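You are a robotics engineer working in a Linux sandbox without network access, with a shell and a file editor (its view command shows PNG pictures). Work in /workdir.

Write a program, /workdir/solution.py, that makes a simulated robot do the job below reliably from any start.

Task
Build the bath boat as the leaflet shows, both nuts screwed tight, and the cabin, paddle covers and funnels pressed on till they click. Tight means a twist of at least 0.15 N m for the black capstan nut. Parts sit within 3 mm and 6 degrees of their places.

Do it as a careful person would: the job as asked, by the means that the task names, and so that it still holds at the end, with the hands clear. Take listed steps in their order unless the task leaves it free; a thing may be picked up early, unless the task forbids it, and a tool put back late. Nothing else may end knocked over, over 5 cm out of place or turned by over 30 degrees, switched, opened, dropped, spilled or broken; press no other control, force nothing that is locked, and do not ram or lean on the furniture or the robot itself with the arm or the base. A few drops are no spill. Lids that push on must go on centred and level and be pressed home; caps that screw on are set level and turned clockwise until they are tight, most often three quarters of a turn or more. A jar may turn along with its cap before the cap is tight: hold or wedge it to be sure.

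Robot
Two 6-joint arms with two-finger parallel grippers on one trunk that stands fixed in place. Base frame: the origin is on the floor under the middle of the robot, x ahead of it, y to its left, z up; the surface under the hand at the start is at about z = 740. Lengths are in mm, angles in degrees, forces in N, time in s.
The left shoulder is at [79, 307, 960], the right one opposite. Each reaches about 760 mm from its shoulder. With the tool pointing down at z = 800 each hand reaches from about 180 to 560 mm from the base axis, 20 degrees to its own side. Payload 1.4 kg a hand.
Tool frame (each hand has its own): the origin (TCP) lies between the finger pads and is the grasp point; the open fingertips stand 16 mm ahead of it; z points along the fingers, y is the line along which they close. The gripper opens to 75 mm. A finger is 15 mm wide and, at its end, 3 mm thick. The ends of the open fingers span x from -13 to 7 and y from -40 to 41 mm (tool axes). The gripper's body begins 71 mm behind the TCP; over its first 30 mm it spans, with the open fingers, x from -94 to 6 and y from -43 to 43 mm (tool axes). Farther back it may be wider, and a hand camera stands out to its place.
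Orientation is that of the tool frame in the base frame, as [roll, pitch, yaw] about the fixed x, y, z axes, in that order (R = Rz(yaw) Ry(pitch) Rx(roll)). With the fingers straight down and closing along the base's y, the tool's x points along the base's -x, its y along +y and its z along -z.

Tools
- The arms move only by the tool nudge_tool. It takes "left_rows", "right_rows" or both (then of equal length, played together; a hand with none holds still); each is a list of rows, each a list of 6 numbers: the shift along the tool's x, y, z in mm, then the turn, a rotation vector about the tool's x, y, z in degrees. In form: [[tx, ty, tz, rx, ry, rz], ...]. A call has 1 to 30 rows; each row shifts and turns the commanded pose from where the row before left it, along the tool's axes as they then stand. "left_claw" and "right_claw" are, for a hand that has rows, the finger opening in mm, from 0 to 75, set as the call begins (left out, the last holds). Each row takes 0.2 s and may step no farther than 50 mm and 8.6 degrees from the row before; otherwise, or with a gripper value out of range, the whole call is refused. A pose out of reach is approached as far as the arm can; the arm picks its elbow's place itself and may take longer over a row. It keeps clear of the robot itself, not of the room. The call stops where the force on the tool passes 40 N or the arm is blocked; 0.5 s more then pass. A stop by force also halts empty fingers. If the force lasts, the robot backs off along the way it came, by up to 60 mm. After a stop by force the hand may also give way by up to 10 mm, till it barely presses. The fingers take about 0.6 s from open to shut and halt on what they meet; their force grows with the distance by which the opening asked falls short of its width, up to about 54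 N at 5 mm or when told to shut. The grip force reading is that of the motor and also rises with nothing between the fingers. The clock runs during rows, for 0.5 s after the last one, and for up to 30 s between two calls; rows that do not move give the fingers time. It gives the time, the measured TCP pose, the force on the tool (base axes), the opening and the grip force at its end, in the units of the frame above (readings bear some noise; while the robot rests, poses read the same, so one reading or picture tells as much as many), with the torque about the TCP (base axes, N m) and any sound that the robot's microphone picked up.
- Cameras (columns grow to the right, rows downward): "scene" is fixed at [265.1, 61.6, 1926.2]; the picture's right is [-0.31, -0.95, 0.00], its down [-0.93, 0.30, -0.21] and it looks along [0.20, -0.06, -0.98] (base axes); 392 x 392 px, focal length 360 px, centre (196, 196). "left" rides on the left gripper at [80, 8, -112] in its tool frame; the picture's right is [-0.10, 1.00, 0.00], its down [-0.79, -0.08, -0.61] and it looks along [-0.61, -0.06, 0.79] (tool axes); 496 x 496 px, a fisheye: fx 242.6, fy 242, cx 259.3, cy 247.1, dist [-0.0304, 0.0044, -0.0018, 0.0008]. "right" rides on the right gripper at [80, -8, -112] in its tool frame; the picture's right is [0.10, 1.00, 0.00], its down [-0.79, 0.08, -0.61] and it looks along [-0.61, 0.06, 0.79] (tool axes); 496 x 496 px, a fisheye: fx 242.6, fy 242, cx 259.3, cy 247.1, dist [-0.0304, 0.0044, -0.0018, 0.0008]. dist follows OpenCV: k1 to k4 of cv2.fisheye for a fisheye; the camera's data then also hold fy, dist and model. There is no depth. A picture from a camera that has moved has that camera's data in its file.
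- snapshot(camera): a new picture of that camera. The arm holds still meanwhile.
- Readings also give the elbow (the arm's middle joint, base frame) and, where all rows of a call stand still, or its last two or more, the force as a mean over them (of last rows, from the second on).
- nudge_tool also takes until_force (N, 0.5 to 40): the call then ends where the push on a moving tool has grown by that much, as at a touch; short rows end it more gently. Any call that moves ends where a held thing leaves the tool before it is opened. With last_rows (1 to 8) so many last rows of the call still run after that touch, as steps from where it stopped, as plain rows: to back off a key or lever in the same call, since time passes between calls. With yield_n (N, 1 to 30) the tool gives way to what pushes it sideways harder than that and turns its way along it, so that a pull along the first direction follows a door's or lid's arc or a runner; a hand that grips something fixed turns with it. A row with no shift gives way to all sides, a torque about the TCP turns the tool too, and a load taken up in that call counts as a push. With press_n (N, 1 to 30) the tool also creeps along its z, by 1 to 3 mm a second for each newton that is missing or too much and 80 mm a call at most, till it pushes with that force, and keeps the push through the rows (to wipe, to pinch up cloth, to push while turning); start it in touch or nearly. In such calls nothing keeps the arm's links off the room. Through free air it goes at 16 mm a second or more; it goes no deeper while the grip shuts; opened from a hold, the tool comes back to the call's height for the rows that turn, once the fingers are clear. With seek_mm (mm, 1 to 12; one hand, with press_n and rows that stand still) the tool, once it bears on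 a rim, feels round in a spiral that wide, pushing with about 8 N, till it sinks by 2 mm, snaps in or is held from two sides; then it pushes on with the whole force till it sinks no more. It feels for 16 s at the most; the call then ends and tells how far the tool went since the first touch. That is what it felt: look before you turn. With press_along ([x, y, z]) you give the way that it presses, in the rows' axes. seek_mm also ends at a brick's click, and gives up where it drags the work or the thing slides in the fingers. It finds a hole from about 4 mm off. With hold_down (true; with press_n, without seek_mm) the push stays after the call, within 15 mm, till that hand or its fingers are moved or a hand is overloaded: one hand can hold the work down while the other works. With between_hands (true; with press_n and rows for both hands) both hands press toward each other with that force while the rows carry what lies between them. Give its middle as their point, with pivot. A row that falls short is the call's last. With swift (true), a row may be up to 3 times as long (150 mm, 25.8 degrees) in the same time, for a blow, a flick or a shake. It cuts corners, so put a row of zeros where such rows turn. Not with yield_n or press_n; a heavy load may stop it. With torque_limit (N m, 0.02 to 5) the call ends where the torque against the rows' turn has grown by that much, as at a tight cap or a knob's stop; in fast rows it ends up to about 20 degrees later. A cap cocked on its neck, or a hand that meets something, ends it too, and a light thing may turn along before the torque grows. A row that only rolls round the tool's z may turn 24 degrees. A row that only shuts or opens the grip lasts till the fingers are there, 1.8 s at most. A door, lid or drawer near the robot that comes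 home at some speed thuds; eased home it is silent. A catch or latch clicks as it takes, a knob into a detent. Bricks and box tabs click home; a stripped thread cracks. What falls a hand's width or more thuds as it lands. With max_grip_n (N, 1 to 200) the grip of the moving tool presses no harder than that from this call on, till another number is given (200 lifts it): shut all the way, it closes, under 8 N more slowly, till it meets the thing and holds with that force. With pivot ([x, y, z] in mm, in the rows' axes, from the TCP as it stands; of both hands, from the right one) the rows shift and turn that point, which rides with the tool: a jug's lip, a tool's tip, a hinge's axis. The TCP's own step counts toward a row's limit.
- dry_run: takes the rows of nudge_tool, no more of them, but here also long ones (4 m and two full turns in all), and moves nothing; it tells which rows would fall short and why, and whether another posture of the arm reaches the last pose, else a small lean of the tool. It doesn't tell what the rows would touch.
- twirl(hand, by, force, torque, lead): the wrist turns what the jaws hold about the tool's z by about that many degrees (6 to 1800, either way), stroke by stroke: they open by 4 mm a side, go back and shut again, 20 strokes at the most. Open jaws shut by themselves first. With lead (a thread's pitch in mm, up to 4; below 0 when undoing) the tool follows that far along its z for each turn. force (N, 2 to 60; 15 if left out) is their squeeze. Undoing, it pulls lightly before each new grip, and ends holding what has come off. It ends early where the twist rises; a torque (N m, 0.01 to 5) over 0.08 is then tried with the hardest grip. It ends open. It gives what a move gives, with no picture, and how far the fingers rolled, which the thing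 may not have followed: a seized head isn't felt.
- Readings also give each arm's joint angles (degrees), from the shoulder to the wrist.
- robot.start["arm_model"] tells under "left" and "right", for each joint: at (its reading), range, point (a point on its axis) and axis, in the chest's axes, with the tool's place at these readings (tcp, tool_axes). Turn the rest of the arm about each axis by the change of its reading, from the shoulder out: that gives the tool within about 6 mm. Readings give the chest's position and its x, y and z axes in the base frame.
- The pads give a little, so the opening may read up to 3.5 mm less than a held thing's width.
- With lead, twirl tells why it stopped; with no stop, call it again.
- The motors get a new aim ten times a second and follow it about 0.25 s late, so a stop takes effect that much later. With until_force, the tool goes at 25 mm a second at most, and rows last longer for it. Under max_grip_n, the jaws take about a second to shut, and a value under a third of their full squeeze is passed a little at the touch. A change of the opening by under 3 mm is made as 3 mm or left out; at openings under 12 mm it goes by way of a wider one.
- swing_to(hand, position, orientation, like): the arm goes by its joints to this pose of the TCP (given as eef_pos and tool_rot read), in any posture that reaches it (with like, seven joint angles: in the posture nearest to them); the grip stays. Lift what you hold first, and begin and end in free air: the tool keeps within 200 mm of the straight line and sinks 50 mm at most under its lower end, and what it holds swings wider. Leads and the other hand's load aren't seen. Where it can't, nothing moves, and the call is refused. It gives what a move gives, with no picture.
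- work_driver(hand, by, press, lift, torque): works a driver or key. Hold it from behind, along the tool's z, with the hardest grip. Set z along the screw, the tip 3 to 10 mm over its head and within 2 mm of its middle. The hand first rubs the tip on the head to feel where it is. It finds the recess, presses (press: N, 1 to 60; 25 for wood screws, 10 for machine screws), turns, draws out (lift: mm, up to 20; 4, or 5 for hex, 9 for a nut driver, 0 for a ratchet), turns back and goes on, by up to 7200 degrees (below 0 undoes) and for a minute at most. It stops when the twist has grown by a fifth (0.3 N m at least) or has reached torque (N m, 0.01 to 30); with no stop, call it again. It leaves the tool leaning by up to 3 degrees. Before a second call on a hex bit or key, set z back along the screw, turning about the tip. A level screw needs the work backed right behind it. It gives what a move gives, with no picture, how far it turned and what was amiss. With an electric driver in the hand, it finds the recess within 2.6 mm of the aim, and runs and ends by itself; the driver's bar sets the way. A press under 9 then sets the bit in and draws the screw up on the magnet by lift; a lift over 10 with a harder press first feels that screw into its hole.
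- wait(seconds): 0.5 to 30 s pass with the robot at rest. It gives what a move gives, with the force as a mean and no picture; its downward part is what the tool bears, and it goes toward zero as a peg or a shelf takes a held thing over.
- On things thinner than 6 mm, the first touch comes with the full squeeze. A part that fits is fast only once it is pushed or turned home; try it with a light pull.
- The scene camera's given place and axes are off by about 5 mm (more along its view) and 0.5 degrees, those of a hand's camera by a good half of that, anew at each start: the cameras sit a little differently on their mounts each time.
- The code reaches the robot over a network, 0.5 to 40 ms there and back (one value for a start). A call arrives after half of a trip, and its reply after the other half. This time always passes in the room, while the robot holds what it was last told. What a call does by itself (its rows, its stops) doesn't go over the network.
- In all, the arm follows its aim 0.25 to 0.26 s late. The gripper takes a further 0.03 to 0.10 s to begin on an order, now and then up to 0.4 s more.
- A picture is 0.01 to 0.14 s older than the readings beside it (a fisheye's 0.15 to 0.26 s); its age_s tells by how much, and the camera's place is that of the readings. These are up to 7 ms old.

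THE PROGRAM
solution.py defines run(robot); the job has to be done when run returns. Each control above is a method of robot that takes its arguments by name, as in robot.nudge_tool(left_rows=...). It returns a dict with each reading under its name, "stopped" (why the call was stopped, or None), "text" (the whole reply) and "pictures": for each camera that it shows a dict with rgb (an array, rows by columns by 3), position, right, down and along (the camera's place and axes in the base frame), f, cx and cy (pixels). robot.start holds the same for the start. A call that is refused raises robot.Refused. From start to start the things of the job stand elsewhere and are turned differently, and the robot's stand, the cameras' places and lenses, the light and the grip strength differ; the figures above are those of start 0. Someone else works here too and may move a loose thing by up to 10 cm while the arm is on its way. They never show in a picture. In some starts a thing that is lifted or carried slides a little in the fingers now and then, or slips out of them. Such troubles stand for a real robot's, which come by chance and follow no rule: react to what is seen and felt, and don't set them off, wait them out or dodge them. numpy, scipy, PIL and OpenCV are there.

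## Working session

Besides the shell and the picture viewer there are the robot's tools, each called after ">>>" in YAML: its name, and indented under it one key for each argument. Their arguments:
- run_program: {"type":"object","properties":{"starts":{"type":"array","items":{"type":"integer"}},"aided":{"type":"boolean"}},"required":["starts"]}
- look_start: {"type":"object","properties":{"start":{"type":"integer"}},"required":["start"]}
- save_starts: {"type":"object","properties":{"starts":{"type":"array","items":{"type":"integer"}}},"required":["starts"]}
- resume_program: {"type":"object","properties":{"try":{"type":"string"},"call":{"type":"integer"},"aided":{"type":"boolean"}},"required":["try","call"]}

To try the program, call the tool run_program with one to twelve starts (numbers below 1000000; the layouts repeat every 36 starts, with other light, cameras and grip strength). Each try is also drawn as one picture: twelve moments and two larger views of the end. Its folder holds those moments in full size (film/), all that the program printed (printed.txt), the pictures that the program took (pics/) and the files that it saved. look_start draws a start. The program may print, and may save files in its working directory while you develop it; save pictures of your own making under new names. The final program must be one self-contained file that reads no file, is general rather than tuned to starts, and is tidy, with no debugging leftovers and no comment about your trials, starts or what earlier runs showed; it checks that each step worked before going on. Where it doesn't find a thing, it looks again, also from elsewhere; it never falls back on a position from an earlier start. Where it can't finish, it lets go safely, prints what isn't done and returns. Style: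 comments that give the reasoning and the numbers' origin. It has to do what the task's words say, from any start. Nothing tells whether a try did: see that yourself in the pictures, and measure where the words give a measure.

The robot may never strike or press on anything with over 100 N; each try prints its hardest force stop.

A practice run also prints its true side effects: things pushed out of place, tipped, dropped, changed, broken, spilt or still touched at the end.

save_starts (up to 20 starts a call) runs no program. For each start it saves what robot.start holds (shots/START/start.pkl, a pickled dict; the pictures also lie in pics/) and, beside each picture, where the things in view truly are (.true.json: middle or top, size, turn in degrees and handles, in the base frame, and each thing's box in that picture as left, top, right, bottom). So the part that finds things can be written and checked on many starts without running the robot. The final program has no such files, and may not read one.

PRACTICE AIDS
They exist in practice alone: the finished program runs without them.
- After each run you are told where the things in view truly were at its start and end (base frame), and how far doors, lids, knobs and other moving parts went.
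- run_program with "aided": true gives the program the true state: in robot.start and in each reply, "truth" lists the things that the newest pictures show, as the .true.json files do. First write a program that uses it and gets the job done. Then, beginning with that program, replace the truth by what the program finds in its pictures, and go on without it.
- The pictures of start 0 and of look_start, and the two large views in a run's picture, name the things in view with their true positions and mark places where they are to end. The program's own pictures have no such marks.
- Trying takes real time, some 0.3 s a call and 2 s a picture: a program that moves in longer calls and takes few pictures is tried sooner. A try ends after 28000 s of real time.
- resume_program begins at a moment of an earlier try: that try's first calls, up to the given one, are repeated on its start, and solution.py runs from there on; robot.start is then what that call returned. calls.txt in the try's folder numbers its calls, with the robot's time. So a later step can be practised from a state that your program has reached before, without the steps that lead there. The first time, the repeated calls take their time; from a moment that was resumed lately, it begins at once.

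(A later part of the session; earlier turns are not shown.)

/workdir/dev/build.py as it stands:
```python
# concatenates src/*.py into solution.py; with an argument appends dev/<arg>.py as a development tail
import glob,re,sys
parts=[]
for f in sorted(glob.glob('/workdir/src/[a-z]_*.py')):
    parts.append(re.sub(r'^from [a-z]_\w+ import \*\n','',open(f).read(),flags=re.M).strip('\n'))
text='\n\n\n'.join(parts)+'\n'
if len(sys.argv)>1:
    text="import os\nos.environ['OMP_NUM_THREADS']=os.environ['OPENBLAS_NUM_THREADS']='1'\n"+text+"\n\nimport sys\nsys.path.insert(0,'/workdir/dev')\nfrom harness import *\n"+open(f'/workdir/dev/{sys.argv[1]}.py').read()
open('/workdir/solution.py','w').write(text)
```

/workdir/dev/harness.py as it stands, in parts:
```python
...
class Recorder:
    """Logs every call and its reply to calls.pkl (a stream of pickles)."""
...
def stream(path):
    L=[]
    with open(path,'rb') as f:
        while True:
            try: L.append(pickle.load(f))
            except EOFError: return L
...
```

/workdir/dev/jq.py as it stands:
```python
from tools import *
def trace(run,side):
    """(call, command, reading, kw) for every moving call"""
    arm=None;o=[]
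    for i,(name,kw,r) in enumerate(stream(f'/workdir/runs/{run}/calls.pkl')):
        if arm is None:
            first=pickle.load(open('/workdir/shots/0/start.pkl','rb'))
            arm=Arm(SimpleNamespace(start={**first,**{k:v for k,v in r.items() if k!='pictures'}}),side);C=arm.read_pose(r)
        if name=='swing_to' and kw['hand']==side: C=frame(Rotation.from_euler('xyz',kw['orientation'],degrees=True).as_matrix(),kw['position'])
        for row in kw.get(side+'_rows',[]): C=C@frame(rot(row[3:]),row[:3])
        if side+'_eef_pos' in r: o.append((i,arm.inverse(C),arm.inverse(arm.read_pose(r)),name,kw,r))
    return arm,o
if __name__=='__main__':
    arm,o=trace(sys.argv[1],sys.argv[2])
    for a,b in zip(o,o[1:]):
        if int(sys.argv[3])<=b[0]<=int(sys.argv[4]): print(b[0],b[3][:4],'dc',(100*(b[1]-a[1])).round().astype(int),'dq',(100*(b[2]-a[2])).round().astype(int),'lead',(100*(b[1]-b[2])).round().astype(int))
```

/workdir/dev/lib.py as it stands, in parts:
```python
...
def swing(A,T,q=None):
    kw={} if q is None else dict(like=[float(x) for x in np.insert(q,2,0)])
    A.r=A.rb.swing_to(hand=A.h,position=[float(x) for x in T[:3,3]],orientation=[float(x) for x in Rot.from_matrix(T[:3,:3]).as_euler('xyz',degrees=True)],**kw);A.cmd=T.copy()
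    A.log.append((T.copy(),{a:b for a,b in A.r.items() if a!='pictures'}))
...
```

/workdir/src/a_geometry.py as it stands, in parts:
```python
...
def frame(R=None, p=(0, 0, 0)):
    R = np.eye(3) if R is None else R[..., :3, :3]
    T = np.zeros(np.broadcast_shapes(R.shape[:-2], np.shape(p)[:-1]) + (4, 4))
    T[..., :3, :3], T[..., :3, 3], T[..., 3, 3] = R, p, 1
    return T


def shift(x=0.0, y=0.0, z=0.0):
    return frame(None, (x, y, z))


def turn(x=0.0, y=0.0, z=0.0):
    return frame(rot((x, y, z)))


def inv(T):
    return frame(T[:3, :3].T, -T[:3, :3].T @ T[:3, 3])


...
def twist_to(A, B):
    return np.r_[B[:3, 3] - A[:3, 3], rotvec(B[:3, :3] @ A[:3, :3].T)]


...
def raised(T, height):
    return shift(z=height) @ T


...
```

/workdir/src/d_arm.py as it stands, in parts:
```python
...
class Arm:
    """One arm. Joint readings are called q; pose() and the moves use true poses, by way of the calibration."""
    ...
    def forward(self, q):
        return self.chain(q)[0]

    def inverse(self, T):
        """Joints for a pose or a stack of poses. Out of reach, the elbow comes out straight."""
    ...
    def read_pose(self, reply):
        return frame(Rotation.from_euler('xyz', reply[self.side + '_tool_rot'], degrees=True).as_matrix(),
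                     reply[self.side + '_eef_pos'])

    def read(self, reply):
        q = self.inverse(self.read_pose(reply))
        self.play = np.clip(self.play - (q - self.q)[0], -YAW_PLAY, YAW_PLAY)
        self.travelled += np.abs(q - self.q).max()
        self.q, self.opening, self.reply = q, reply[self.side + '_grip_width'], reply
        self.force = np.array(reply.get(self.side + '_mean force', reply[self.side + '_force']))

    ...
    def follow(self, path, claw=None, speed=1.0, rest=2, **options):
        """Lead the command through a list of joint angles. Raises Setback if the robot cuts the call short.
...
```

View /workdir/tmp/m.png

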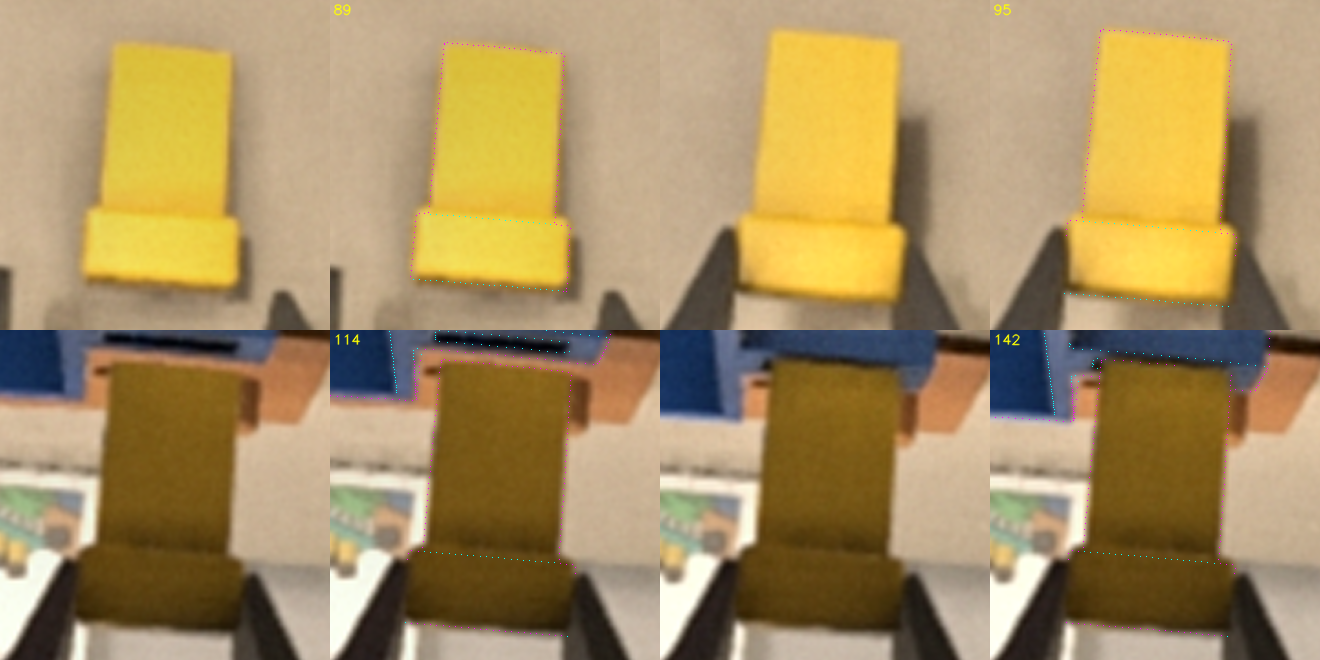

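```bash
cd /workdir && cat > dev/tail_id.py <<'E'
def run(robot):
    rec=Recorder(robot);arm=Arm(rec,'right')
    arm.swing(arm.q)
    q0=arm.inverse(shift(400,-80,880)@turn(z=30)@turn(y=170))
    arm.follow([q0]);E=np.eye(6)
    def go(q,n=0):
        arm.follow([q],rest=0)
        for _ in range(n): arm.follow([q],rest=0)
    go(q0,3)
    for j in (0,1,2,3,4):
        go(q0+3*E[j],2);go(q0,2)
    arm.read(rec.wait(seconds=10))
    d=np.array([1,1,-1,1,1,1.])
    for a in list(np.arange(1,11))+list(np.arange(9,-5,-1)): go(q0+.3*a*d)
    arm.read(rec.wait(seconds=3));arm.read(rec.wait(seconds=10))
E
python3 dev/build.py tail_id
```

```text
(no output)
```

>>> run_program:
  starts: [9]
  aided: true

```text
start 9: the program ran to its end; ended at 69 s after 63 calls; force stops 0; side effects: none; picture: runs/015_start9/film.png
truly, at the start (base frame, mm): blue boat hull middle [424.0, -6.0, 770.0], turned -95.0 degrees; steel ballast bar middle [331.0, -336.0, 750.0], turned -90.0 degrees; orange paddle wheels middle [487.0, -306.0, 774.0], turned -93.0 degrees; yellow rudder middle [414.0, -216.0, 745.0], turned 83.0 degrees; brown boat deck middle [540.0, 34.0, 751.0], turned -92.0 degrees; teal cabin roof middle [598.0, 373.0, 748.0], turned 95.0 degrees; cream wheelhouse middle [401.0, -283.0, 754.0], turned -102.0 degrees; white mast middle [508.0, -391.0, 787.0], turned -93.0 degrees; life ring middle [292.0, -42.0, 745.0], turned 168.0 degrees; black capstan nut middle [351.0, 125.0, 749.0], turned -66.0 degrees; black capstan nut middle [316.0, 332.0, 749.0], turned 11.0 degrees; red paddle cover middle [376.0, 458.0, 749.0], turned 145.0 degrees; green paddle cover middle [296.0, 187.0, 749.0], turned -87.0 degrees; white boat cabin middle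 [236.0, -236.0, 760.0], turned -71.0 degrees; yellow boat funnel middle [296.0, -148.0, 751.0], turned -62.0 degrees; yellow boat funnel middle [393.0, -432.0, 751.0], turned 2.0 degrees
truly, at the end (base frame, mm): blue boat hull middle [424.0, -6.0, 770.0], turned -95.0 degrees; steel ballast bar middle [331.0, -336.0, 750.0], turned -90.0 degrees; orange paddle wheels middle [487.0, -306.0, 774.0], turned -93.0 degrees; yellow rudder middle [414.0, -216.0, 745.0], turned 83.0 degrees; brown boat deck middle [540.0, 34.0, 751.0], turned -92.0 degrees; teal cabin roof middle [598.0, 373.0, 748.0], turned 95.0 degrees; cream wheelhouse middle [401.0, -283.0, 754.0], turned -102.0 degrees; white mast middle [508.0, -391.0, 787.0], turned -93.0 degrees; life ring middle [292.0, -42.0, 745.0], turned 168.0 degrees; black capstan nut middle [351.0, 125.0, 749.0], turned -66.0 degrees; black capstan nut middle [316.0, 332.0, 749.0], turned 11.0 degrees; red paddle cover middle [376.0, 458.0, 749.0], turned 145.0 degrees; green paddle cover middle [296.0, 187.0, 749.0], turned -87.0 degrees; white boat cabin middle [236.0, -236.0, 760.0], turned -71.0 degrees; yellow boat funnel middle [296.0, -148.0, 751.0], turned -62.0 degrees; yellow boat funnel middle [393.0, -432.0, 751.0], turned 2.0 degrees
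```

```bash
cd /workdir/dev && python3 jq.py 015_start9 right 2 70 | sed 's/nudg //'
```

```text
2 dc [ 1771  2070 -1024 -1964   120 -1213] dq [ 1800  1963  -908 -1945    73 -1125] lead [ -26  103 -111  -19   47  -85]
3 dc [0 0 0 0 0 0] dq [0 0 0 0 0 0] lead [ -26  103 -111  -19   47  -85]
4 dc [0 0 0 0 0 0] dq [0 0 0 0 0 0] lead [ -26  103 -111  -19   47  -85]
5 dc [0 0 0 0 0 0] dq [0 0 0 0 0 0] lead [ -26  103 -111  -19   47  -85]
6 dc [0 0 0 0 0 0] dq [0 0 0 0 0 0] lead [ -26  103 -111  -19   47  -85]
7 dc [300   0   0   0   0   0] dq [255  39 -58  -1 -17 -45] lead [ 19  64 -53 -18  63 -41]
8 dc [0 0 0 0 0 0] dq [ 2 -1  1  0  0  2] lead [ 17  65 -53 -18  63 -42]
9 dc [0 0 0 0 0 0] dq [0 0 0 0 0 0] lead [ 17  65 -53 -18  63 -42]
10 dc [-300    0    0    0    0    0] dq [-251   -4   13   -9    8  -11] lead [-32  69 -66  -9  55 -31]
11 dc [0 0 0 0 0 0] dq [ -3   8 -26   8   2   6] lead [-28  61 -40 -18  53 -38]
12 dc [0 0 0 0 0 0] dq [0 0 0 0 0 0] lead [-28  61 -40 -18  53 -38]
13 dc [  0 300   0   0   0   0] dq [  0 269  10  -8   5   3] lead [-29  92 -50 -10  48 -40]
14 dc [0 0 0 0 0 0] dq [ 0  2 -6  4  0  0] lead [-29  90 -44 -13  48 -41]
15 dc [0 0 0 0 0 0] dq [0 0 0 0 0 0] lead [-29  90 -44 -13  48 -41]
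16 dc [   0 -300    0    0    0    0] dq [-13 -79 -11   0  -5  -3] lead [ -16 -131  -33  -13   53  -37]
17 dc [0 0 0 0 0 0] dq [-1 -8  5 -7  0 -1] lead [ -15 -124  -37   -6   53  -36]
18 dc [0 0 0 0 0 0] dq [0 0 0 0 0 0] lead [ -15 -124  -37   -6   53  -36]
19 dc [  0   0 300   0   0   0] dq [  7 -36 227 -11   0  -2] lead [-22 -88  35   5  53 -34]
20 dc [0 0 0 0 0 0] dq [-2  7 -4  6 -1 -2] lead [-20 -95  39  -1  54 -33]
21 dc [0 0 0 0 0 0] dq [0 0 0 0 0 0] lead [-20 -95  39  -1  54 -33]
22 dc [   0    0 -300    0    0    0] dq [  -5  -22 -251   25   34    4] lead [-16 -74 -10 -26  20 -36]
23 dc [0 0 0 0 0 0] dq [-2  1  0 -2  0 -2] lead [-14 -75 -10 -24  20 -34]
24 dc [0 0 0 0 0 0] dq [0 0 0 0 0 0] lead [-14 -75 -10 -24  20 -34]
25 dc [  0   0   0 300   0   0] dq [-12  -6  11 194 -11   0] lead [ -2 -69 -21  81  31 -34]
26 dc [0 0 0 0 0 0] dq [-3  8 -8 10 -1 -2] lead [  1 -77 -13  72  32 -31]
27 dc [0 0 0 0 0 0] dq [0 0 0 0 0 0] lead [  1 -77 -13  72  32 -31]
28 dc [   0    0    0 -300    0    0] dq [  -1    4  -26 -148    6  -22] lead [  1 -81  13 -81  26 -10]
29 dc [0 0 0 0 0 0] dq [ 2  2 -4  1  0  2] lead [ -1 -83  16 -82  26 -12]
30 dc [0 0 0 0 0 0] dq [0 0 0 0 0 0] lead [ -1 -83  16 -82  26 -12]
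31 dc [  0   0   0   0 300   0] dq [  2 -10  15 -41 273   2] lead [ -3 -73   1 -41  53 -14]
32 dc [0 0 0 0 0 0] dq [-1  8 -7  9 -1 -1] lead [ -3 -81   8 -50  54 -14]
33 dc [0 0 0 0 0 0] dq [ 0  0  1 -1 -1 -9] lead [ -3 -80   8 -49  55  -4]
34 dc [   0    0    0    0 -300    0] dq [  -5   -2    4  -32 -206   15] lead [  2 -79   4 -17 -39 -19]
35 dc [0 0 0 0 0 0] dq [ 2  1 -3  3 -1 -8] lead [  0 -79   7 -20 -37 -11]
36 dc [0 0 0 0 0 0] dq [0 0 0 0 0 0] lead [  0 -79   7 -20 -37 -11]
37 wait dc [0 0 0 0 0 0] dq [0 0 0 0 0 0] lead [  0 -79   7 -20 -37 -11]
38 dc [ 30  30 -30  30  30  30] dq [20 -1  4 -3 10  0] lead [ 10 -48 -27  13 -17  19]
39 dc [ 30  30 -30  30  30  30] dq [  9   6 -14   8   1   9] lead [ 31 -24 -43  34  11  40]
40 dc [ 30  30 -30  30  30  30] dq [26 -7  5 13  0  6] lead [ 35  14 -78  52  41  64]
41 dc [ 30  30 -30  30  30  30] dq [ 32   1 -11  -7  29  51] lead [ 33  43 -97  89  42  43]
42 dc [ 30  30 -30  30  30  30] dq [ 41   9 -73  65  15  31] lead [ 22  63 -54  54  57  42]
43 dc [ 30  30 -30  30  30  30] dq [ 22  -2   5 -13  -4  32] lead [ 29  95 -89  97  91  41]
44 dc [ 30  30 -30  30  30  30] dq [ 36  40 -36  52  62  37] lead [ 23  85 -83  75  59  34]
45 dc [ 30  30 -30  30  30  30] dq [23 -6 -2 -1  3 13] lead [  30  121 -110  107   86   51]
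46 dc [ 30  30 -30  30  30  30] dq [ 44  54 -48  51  61  34] lead [ 16  98 -92  86  56  47]
47 dc [ 30  30 -30  30  30  30] dq [ 28  59 -76  41  33  38] lead [ 18  68 -46  75  52  39]
48 dc [-30 -30  30 -30 -30 -30] dq [-11  -3 -14  17   0  -1] lead [-1 41 -2 28 23 10]
49 dc [-30 -30  30 -30 -30 -30] dq [-7  0  0  0 -1 -7] lead [-24  11  28  -2  -7 -14]
50 dc [-30 -30  30 -30 -30 -30] dq [-26  -1  11 -12 -21  -6] lead [-28 -18  48 -20 -16 -37]
51 dc [-30 -30  30 -30 -30 -30] dq [-21  -1  31  -1  -4 -10] lead [-37 -47  47 -49 -42 -57]
52 dc [-30 -30  30 -30 -30 -30] dq [-37  -2  21 -11 -17 -47] lead [-30 -75  56 -68 -54 -40]
53 dc [-30 -30  30 -30 -30 -30] dq [-12  -2  33 -20   9  -2] lead [ -48 -102   54  -79  -93  -69]
54 dc [-30 -30  30 -30 -30 -30] dq [-55 -33  54 -48 -67 -64] lead [-24 -99  29 -61 -56 -34]
55 dc [-30 -30  30 -30 -30 -30] dq [-24   9 -16  17   6 -23] lead [ -30 -138   75 -108  -93  -41]
56 dc [-30 -30  30 -30 -30 -30] dq [-46 -66  67 -67 -73 -46] lead [ -14 -102   38  -71  -50  -25]
57 dc [-30 -30  30 -30 -30 -30] dq [-18  -6   5  -9  -2 -18] lead [ -26 -126   63  -92  -78  -37]
58 dc [-30 -30  30 -30 -30 -30] dq [-37 -64  84 -83 -64 -47] lead [-19 -92  10 -38 -44 -20]
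59 dc [-30 -30  30 -30 -30 -30] dq [-13   9  -9  11   7 -13] lead [ -36 -131   49  -79  -81  -37]
60 dc [-30 -30  30 -30 -30 -30] dq [-50 -48  47 -51 -54 -40] lead [ -16 -113   32  -58  -57  -27]
61 dc [-30 -30  30 -30 -30 -30] dq [-16 -35  34 -30 -23 -26] lead [ -30 -107   27  -58  -64  -31]
62 wait dc [0 0 0 0 0 0] dq [  0  11 -12  11   0   0] lead [ -30 -118   39  -69  -63  -31]
63 wait dc [0 0 0 0 0 0] dq [0 0 0 0 0 0] lead [ -30 -118   39  -69  -63  -31]
```

```bash
cd /workdir/dev && cat > t_t.py <<'E'
from jq import *
arm,o=trace('015_start9','right')
for a,b in zip(o,o[1:]):
    if 38<=b[0]<=62 or b[0] in (7,8,10,11):
        J=np.array(b[5]['right_joint angles'])-a[5]['right_joint angles']
        print(b[0],'cmd',twist_to(arm.forward(a[1]),arm.forward(b[1])).round(1),'got',twist_to(arm.forward(a[2]),arm.forward(b[2])).round(1),'J',(J[[0,1,3,4,5,6]]*10).round().astype(int))
E
python3 t_t.py | tr -s ' '
```

```text
7 cmd [-12. 17.5 0. -0. -0. 3. ] got [-8.1 16.2 -0.1 0.2 -0.1 3. ] J [27 4 -7 1 -1 -4]
8 cmd [0. 0. 0. 0. 0. 0.] got [-0.1 0.1 0. -0. 0. -0. ] J [0 0 0 0 0 0]
10 cmd [ 12. -17.5 0. 0. 0. -3. ] got [ 10. -14.9 -0.3 -0.1 -0.1 -2.4] J [-26 0 0 0 0 -1]
11 cmd [0. 0. 0. 0. 0. 0.] got [ 0.9 0.3 0.6 0. -0.1 -0.1] J [ 0 0 -1 -1 1 0]
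38 cmd [-0.9 1.2 -0.7 -0.4 0.1 -0. ] got [-0.7 0.9 -0.1 -0.1 -0. 0.2] J [2 0 0 1 1 0]
39 cmd [-0.9 1.2 -0.7 -0.4 0.1 -0. ] got [-0.1 0.7 0.2 0. -0. -0. ] J [1 0 0 0 0 1]
40 cmd [-0.9 1.2 -0.7 -0.4 0.1 -0. ] got [-1.6 1.2 0.3 -0.1 0.1 0.2] J [ 2 1 -1 2 0 0]
41 cmd [-0.9 1.2 -0.7 -0.4 0.1 -0. ] got [-0.2 2. 0.4 -0.1 -0.3 -0.2] J [ 4 0 -1 0 2 5]
42 cmd [-0.9 1.2 -0.7 -0.4 0.1 -0. ] got [-0.7 2.8 2.5 -0.1 -0. 0.1] J [ 4 0 -7 5 3 4]
43 cmd [-0.9 1.2 -0.7 -0.4 0.1 -0. ] got [-0.8 1.8 -0.1 0.1 -0. -0.1] J [ 2 0 0 0 -1 2]
44 cmd [-0.9 1.2 -0.7 -0.4 0.1 -0. ] got [-1.3 0.4 -1.1 -0.8 0.1 -0.1] J [ 4 4 -4 5 6 4]
45 cmd [-0.9 1.2 -0.7 -0.4 0.1 -0. ] got [-0.7 1.5 0.5 0.1 -0.1 0.1] J [2 0 0 0 0 1]
46 cmd [-0.9 1.1 -0.7 -0.4 0.1 -0. ] got [-1.2 1.1 -1.5 -0.8 0.1 0. ] J [ 4 5 -4 4 6 4]
47 cmd [-0.9 1.1 -0.7 -0.4 0.1 -0. ] got [ 0.4 1.9 -0.8 -0.4 0. -0.1] J [ 3 6 -8 5 4 4]
48 cmd [ 0.9 -1.1 0.7 0.4 -0.1 0. ] got [ 0.5 -0.6 0.8 -0. 0. -0.1] J [-1 -1 -1 1 0 0]
49 cmd [ 0.9 -1.1 0.7 0.4 -0.1 0. ] got [ 0.3 -0.4 0. 0. -0. -0. ] J [-1 0 0 0 -1 -1]
50 cmd [ 0.9 -1.2 0.7 0.4 -0.1 0. ] got [ 0.7 -1.1 -0.4 0.2 0.1 -0.2] J [-2 0 1 -1 -2 -1]
51 cmd [ 0.9 -1.2 0.7 0.4 -0.1 0. ] got [-0.5 -2.1 -1.2 -0.1 0.3 -0.1] J [-2 0 3 0 0 -1]
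52 cmd [ 0.9 -1.2 0.7 0.4 -0.1 0. ] got [ 0.9 -2.4 -0.7 0. 0.1 0.1] J [-4 0 2 -1 -1 -4]
53 cmd [ 0.9 -1.2 0.7 0.4 -0.1 0. ] got [-0.1 -1.4 -1.2 -0.1 0. -0.1] J [-1 0 3 -2 0 0]
54 cmd [ 0.9 -1.2 0.7 0.4 -0.1 0. ] got [ 1. -2.2 -0.1 0.6 0.1 0.2] J [-6 -3 5 -4 -6 -7]
55 cmd [ 0.9 -1.2 0.7 0.4 -0.1 0. ] got [ 1.1 -1.7 0.1 -0.1 0. -0. ] J [-2 0 0 0 0 -2]
56 cmd [ 0.9 -1.2 0.7 0.4 -0.1 0. ] got [ 1. -1.1 1.5 0.9 -0.2 0.1] J [-4 -6 6 -7 -7 -5]
57 cmd [ 0.9 -1.2 0.7 0.4 -0.1 0. ] got [ 0.9 -1. 0.2 0. -0.1 0. ] J [-2 -1 1 0 0 -1]
58 cmd [ 0.9 -1.2 0.7 0.4 -0.1 0. ] got [ 0.6 -0.9 0.7 0.8 -0.2 0.2] J [-4 -6 7 -8 -6 -5]
59 cmd [ 0.9 -1.2 0.7 0.4 -0.1 0. ] got [ 0.6 -1.1 -0.2 -0.1 0. -0. ] J [-1 0 0 0 0 -1]
60 cmd [ 0.9 -1.2 0.7 0.4 -0.1 0.1] got [ 1.5 -1.7 1.2 0.7 -0.2 -0. ] J [-5 -5 5 -5 -6 -4]
61 cmd [ 0.9 -1.2 0.7 0.4 -0.1 0.1] got [ 0.3 -0.6 0.9 0.3 -0.2 0.1] J [-2 -2 2 -2 -2 -3]
62 cmd [0. 0. 0. 0. 0. 0.] got [ 0. -0. -0.2 -0.1 0.1 0. ] J [0 0 0 0 0 0]
```

```bash
cd /workdir && cat > dev/tail_id.py <<'E'
def run(robot):
    np.set_printoptions(precision=2,suppress=True,linewidth=200)
    rec=Recorder(robot);arm=Arm(rec,'right');rng=np.random.default_rng(0)
    arm.swing(arm.q);D=np.array([.25,1.0,.55,.7,.55,.4])
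    for T0 in (shift(400,-80,880)@turn(z=30)@turn(y=175),shift(420,20,890)@turn(z=10)@turn(y=140)):
        q0=arm.inverse(T0);arm.follow([q0])
        down=arm.inverse(raised(T0,-1))-q0;sg=np.where(down<0,-1,1);print('down',down)
        def sw(q):
            T=arm.forward(q);arm.read(rec.swing_to(hand='right',position=T[:3,3].tolist(),orientation=Rotation.from_matrix(T[:3,:3]).as_euler('xyz',degrees=True).tolist(),like=[q[0],q[1],0,*q[2:]]));arm.command=q
        V={'stroke1':lambda q:arm.follow([q-8*down-2.2*sg*D]*2+[q]),
           'stroke3':lambda q:arm.follow([q-10*down-2.2*sg*D]*2+[q-10*down,q-5*down,q]),
           'dither':lambda q:arm.follow([q+a*sg*D for a in(-1.8,1.6,-1.4,1.2,-1.05,.9,-.75)]+[q]),
           'swing':lambda q:(arm.follow([q-8*down-2.2*sg*D],rest=0),sw(q))}
        for name,f in V.items():
            R=[];t0=rec.last['t']
            for i in range(10):
                T=shift(*rng.normal(0,1,3))@T0;f(arm.inverse(T));J=np.array(rec.last['right_joint angles'])[[0,1,3,4,5,6]]
                R.append(np.r_[twist_to(T,arm.forward(arm.q)),J-arm.inverse(T)])
            print(name,round((rec.last['t']-t0)/10,1),'mean',np.mean(R,0)[:6],'sd',np.std(R,0))
E
python3 dev/build.py tail_id; cd dev; cat > t_t.py <<'E'
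from jq import *
arm,o=trace('014_start9','right');A=[];B=[];last=None
for i,(name,kw,r) in enumerate(stream('/workdir/runs/014_start9/calls.pkl')):
    if name=='snapshot' and kw['camera']=='right':
        p=r['pictures']['right'];C=frame(Rotation.from_matrix(np.c_[p['right'],p['down'],p['along']]).as_matrix(),p['position'])
        A.append(twist_to(arm.mount,inv(arm.read_pose(last))@C));B.append(np.array(last['right_joint angles'])[[0,1,3,4,5,6]]-arm.inverse(arm.read_pose(last)))
        keys=list(r)
    elif 'right_eef_pos' in r: last=r
print(keys,p['position'],p['right']);print('cam vs read sd',np.std(A,0),'joint vs read',np.mean(B,0),np.std(B,0))
L=np.array([np.r_[r['left_eef_pos'],np.array(r['left_tool_rot'])%360,r['left_joint angles']] for _,_,_,_,_,r in o[-50:]]);print('idle left sd',L.std(0))
E
python3 t_t.py
```

```text
['stopped', 'text', 'taken', 'pictures'] [279.3 152.3 845.8] [-0.    1.   -0.07]
cam vs read sd [0.2  0.17 0.18 0.08 0.08 0.06] joint vs read [ 0.02 -0.01 -0.04  0.05  0.    0.03] [0.03 0.05 0.1  0.08 0.05 0.05]
idle left sd [0.03 0.   0.   0.   0.   0.   0.   0.   0.   0.   0.   0.   0.  ]
```

>>> run_program:
  starts: [9]
  aided: true

```text
start 9: the program crashed; ended at 78 s after 54 calls; force stops 0; side effects: none; picture: runs/016_start9/film.png
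truly, at the start (base frame, mm): blue boat hull middle [424.0, -6.0, 770.0], turned -95.0 degrees; steel ballast bar middle [331.0, -336.0, 750.0], turned -90.0 degrees; orange paddle wheels middle [487.0, -306.0, 774.0], turned -93.0 degrees; yellow rudder middle [414.0, -216.0, 745.0], turned 83.0 degrees; brown boat deck middle [540.0, 34.0, 751.0], turned -92.0 degrees; teal cabin roof middle [598.0, 373.0, 748.0], turned 95.0 degrees; cream wheelhouse middle [401.0, -283.0, 754.0], turned -102.0 degrees; white mast middle [508.0, -391.0, 787.0], turned -93.0 degrees; life ring middle [292.0, -42.0, 745.0], turned 168.0 degrees; black capstan nut middle [351.0, 125.0, 749.0], turned -66.0 degrees; black capstan nut middle [316.0, 332.0, 749.0], turned 11.0 degrees; red paddle cover middle [376.0, 458.0, 749.0], turned 145.0 degrees; green paddle cover middle [296.0, 187.0, 749.0], turned -87.0 degrees; white boat cabin middle [236.0, -236.0, 760.0], turned -71.0 degrees; yellow boat funnel middle [296.0, -148.0, 751.0], turned -62.0 degrees; yellow boat funnel middle [393.0, -432.0, 751.0], turned 2.0 degrees
truly, at the end (base frame, mm): blue boat hull middle [424.0, -6.0, 770.0], turned -95.0 degrees; steel ballast bar middle [331.0, -336.0, 750.0], turned -90.0 degrees; orange paddle wheels middle [487.0, -306.0, 774.0], turned -93.0 degrees; yellow rudder middle [414.0, -216.0, 745.0], turned 83.0 degrees; brown boat deck middle [540.0, 34.0, 751.0], turned -92.0 degrees; teal cabin roof middle [598.0, 373.0, 748.0], turned 95.0 degrees; cream wheelhouse middle [401.0, -283.0, 754.0], turned -102.0 degrees; white mast middle [508.0, -391.0, 787.0], turned -93.0 degrees; life ring middle [292.0, -42.0, 745.0], turned 168.0 degrees; black capstan nut middle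 [351.0, 125.0, 749.0], turned -66.0 degrees; black capstan nut middle [316.0, 332.0, 749.0], turned 11.0 degrees; red paddle cover middle [376.0, 458.0, 749.0], turned 145.0 degrees; green paddle cover middle [296.0, 187.0, 749.0], turned -87.0 degrees; white boat cabin middle [236.0, -236.0, 760.0], turned -71.0 degrees; yellow boat funnel middle [296.0, -148.0, 751.0], turned -62.0 degrees; yellow boat funnel middle [393.0, -432.0, 751.0], turned 2.0 degrees
down [ 0.    0.05  0.16 -0.2   0.    0.  ]
stroke1 1.5 mean [ 1.19  0.79  7.9   0.81 -0.55  0.25] sd [1.08 0.85 1.21 0.11 0.09 0.08 0.14 0.24 0.36 0.22 0.09 0.18]
stroke3 1.9 mean [ 0.29 -0.22  7.37  0.7  -0.21  0.13] sd [0.85 0.53 0.91 0.11 0.12 0.05 0.05 0.24 0.37 0.19 0.12 0.07]
dither 2.5 mean [-0.74 -1.19 -0.44 -0.12  0.27  0.  ] sd [0.87 0.76 1.09 0.1  0.17 0.11 0.08 0.15 0.33 0.24 0.09 0.14]
swing 1.5 mean [ 1.28  1.05  9.01  0.96 -0.65  0.22] sd [0.59 0.41 1.   0.11 0.15 0.08 0.06 0.13 0.18 0.19 0.1  0.06]
Traceback (most recent call last):
  File "solution.py", line 1799, in run
    q0=arm.inverse(T0);arm.follow([q0])
                       ~~~~~~~~~~^^^^^^
  File "solution.py", line 890, in follow
    self.swing(self.q)
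    ~~~~~~~~~~^^^^^^^^
  File "solution.py", line 858, in swing
    self.read(self.robot.swing_to(hand=self.side, position=T[:3, 3].tolist(),
              ~~~~~~~~~~~~~~~~~~~^^^^^^^^^^^^^^^^^^^^^^^^^^^^^^^^^^^^^^^^^^^^
  File "/workdir/dev/harness.py", line 21, in call
    r=getattr(s.robot,name)(**kw);s.n+=1;s.put(name,kw,r);s.last=r;return r
Refused: it found no way there; nothing moved
```

```bash
cd /workdir/dev && cat > t_t.py <<'E'
from jq import *
arm,o=trace('016_start9','right')
print(o[-1][5]['text'][:330]);print(o[-1][1],o[-1][2])
for a,b in ((3,13),(13,23),(23,33),(33,53)):
    S=[x for x in o if a<=x[0]<b and (a<33 or x[3]=='swing_to')]
    for j in (0,1,2,3):
        print(j,'c',np.array([100*(x[1][j]-o[2][1][j]) for x in S]).round().astype(int),'res',np.array([100*(x[2][j]-x[1][j]) for x in S]).round().astype(int))
E
python3 t_t.py | tr -s ' '
```

```text
t: 78.3
left_eef_pos: [264.5, 66.0, 1012.7]
left_tool_rot: [-179.0, 0.2, 179.7]
left_force: [0.0, 0.4, -0.7]
left_torque: [0.01, 0.01, 0.01]
left_grip_width: 74.9
left_grip_force: 0.1
left_joint angles: [43.0, 15.1, 0.0, 79.9, 84.2, 89.4, 42.7]
left_elbow: [125.1, 239.0, 1214.9]
right_eef_pos: [413.1, -32.1, 869.9]
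right_tool_ro
[ 46.85 27.77 96.08 22.27 112.67 29.86] [ 39.71 33.46 86.35 41.94 100.88 15.91]
0 c [ -2 -7 1 2 14 -1 9 -17 -5 1] res [ -3 13 -12 -16 -24 -29 -25 -7 -7 -22]
1 c [ -2 -6 42 -34 -43 -20 22 17 23 -25] res [-123 -108 -121 -84 -58 -78 -112 -109 -70 -51]
2 c [-11 2 -52 54 100 41 -34 -37 -20 37] res [ 5 -14 4 -13 -49 -40 -52 -50 -70 -115]
3 c [ 13 4 11 -21 -57 -20 12 19 -3 -11] res [16 31 15 25 16 47 73 77 49 64]
0 c [ 5 -1 3 -25 -1 18 2 9 14 -18] res [-22 -25 -26 -15 -28 -26 -13 -19 -26 -21]
1 c [-22 12 -18 7 36 4 52 -27 -23 2] res [ -55 -90 -102 -105 -97 -112 -105 -43 -65 -75]
2 c [ 40 -28 12 -47 -65 -52 -94 30 27 12] res [-88 -45 4 -26 -26 38 -31 -66 -77 -36]
3 c [-18 16 6 39 29 48 42 -2 -5 -14] res [91 53 36 69 61 31 85 67 90 69]
0 c [-10 7 3 16 -14 2 22 0 16 -18] res [ -4 -9 0 -14 2 0 -17 -17 -24 -14]
1 c [-32 -5 46 -46 4 -39 26 -13 -20 9] res [ 2 -8 1 -18 -22 9 2 38 11 13]
2 c [ 12 13 -91 60 -49 43 -47 46 20 -54] res [ 7 47 -8 63 52 38 -38 -26 -8 -40]
3 c [ 20 -9 45 -14 45 -4 21 -33 1 45] res [ 11 11 -3 -5 -10 -7 56 37 47 47]
0 c [ 20 8 -8 16 -11 1 20 -2 -13 4] res [-19 -17 -7 -21 -9 -12 -27 -8 -9 -12]
1 c [ 17 -16 2 -26 -21 -38 -37 0 -2 20] res [-113 -90 -109 -110 -110 -116 -127 -96 -94 -113]
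2 c [-17 3 28 20 14 47 75 -5 -29 -60] res [-46 -35 -70 -7 -59 -29 -29 -23 -58 -46]
3 c [ 1 13 -30 6 7 -10 -37 5 31 40] res [48 33 66 5 56 43 14 36 69 46]
```

```bash
cd /workdir && ls && wc -l src/* dev/* && cat src/a_geometry.py
```

```text
dev
pics
runs
shots
solution.py
src
start0
tmp
      0 src/__pycache__
    272 src/a_geometry.py
    201 src/b_parts.py
    257 src/c_vision.py
    207 src/d_arm.py
    151 src/e_world.py
    168 src/f_search.py
    105 src/g_motion.py
    200 src/h_plan.py
     99 src/i_hands.py
    128 src/j_job.py
      0 dev/__pycache__
     11 dev/an1.py
     35 dev/armfit.py
     38 dev/boot.py
      9 dev/build.py
     23 dev/cal1.py
     13 dev/cal2.py
     13 dev/cal3.py
     35 dev/cal4.py
     12 dev/cal5.py
      9 dev/cal6.py
      8 dev/cal7.py
      9 dev/cal8.py
     45 dev/harness.py
     16 dev/jq.py
     45 dev/kin.py
     17 dev/lay.py
     24 dev/lens.py
    160 dev/lib.py
     23 dev/lk.py
     16 dev/m2.py
     34 dev/m3.py
     47 dev/measure.py
     71 dev/shapes_param.py
      8 dev/show.py
     65 dev/spy.py
      7 dev/t_a.py
     26 dev/t_b.py
     31 dev/t_c.py
     14 dev/t_d.py
     17 dev/t_e.py
     17 dev/t_f.py
     15 dev/t_find.py
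     23 dev/t_g.py
     11 dev/t_h.py
     12 dev/t_i.py
     12 dev/t_j.py
     11 dev/t_k.py
      8 dev/t_l.py
     14 dev/t_m.py
     15 dev/t_mount.py
     20 dev/t_n.py
      4 dev/t_o.py
     24 dev/t_obs.py
     15 dev/t_p.py
     45 dev/t_q.py
     27 dev/t_r.py
      8 dev/t_s.py
     10 dev/t_show.py
      7 dev/t_t.py
     21 dev/t_world.py
     19 dev/tail_id.py
      4 dev/tail_steps.py
      7 dev/tail_survey.py
     22 dev/tools.py
     26 dev/vis.py
   3066 totalwc: src/__pycache__: Is a directory
wc: dev/__pycache__: Is a directory
```

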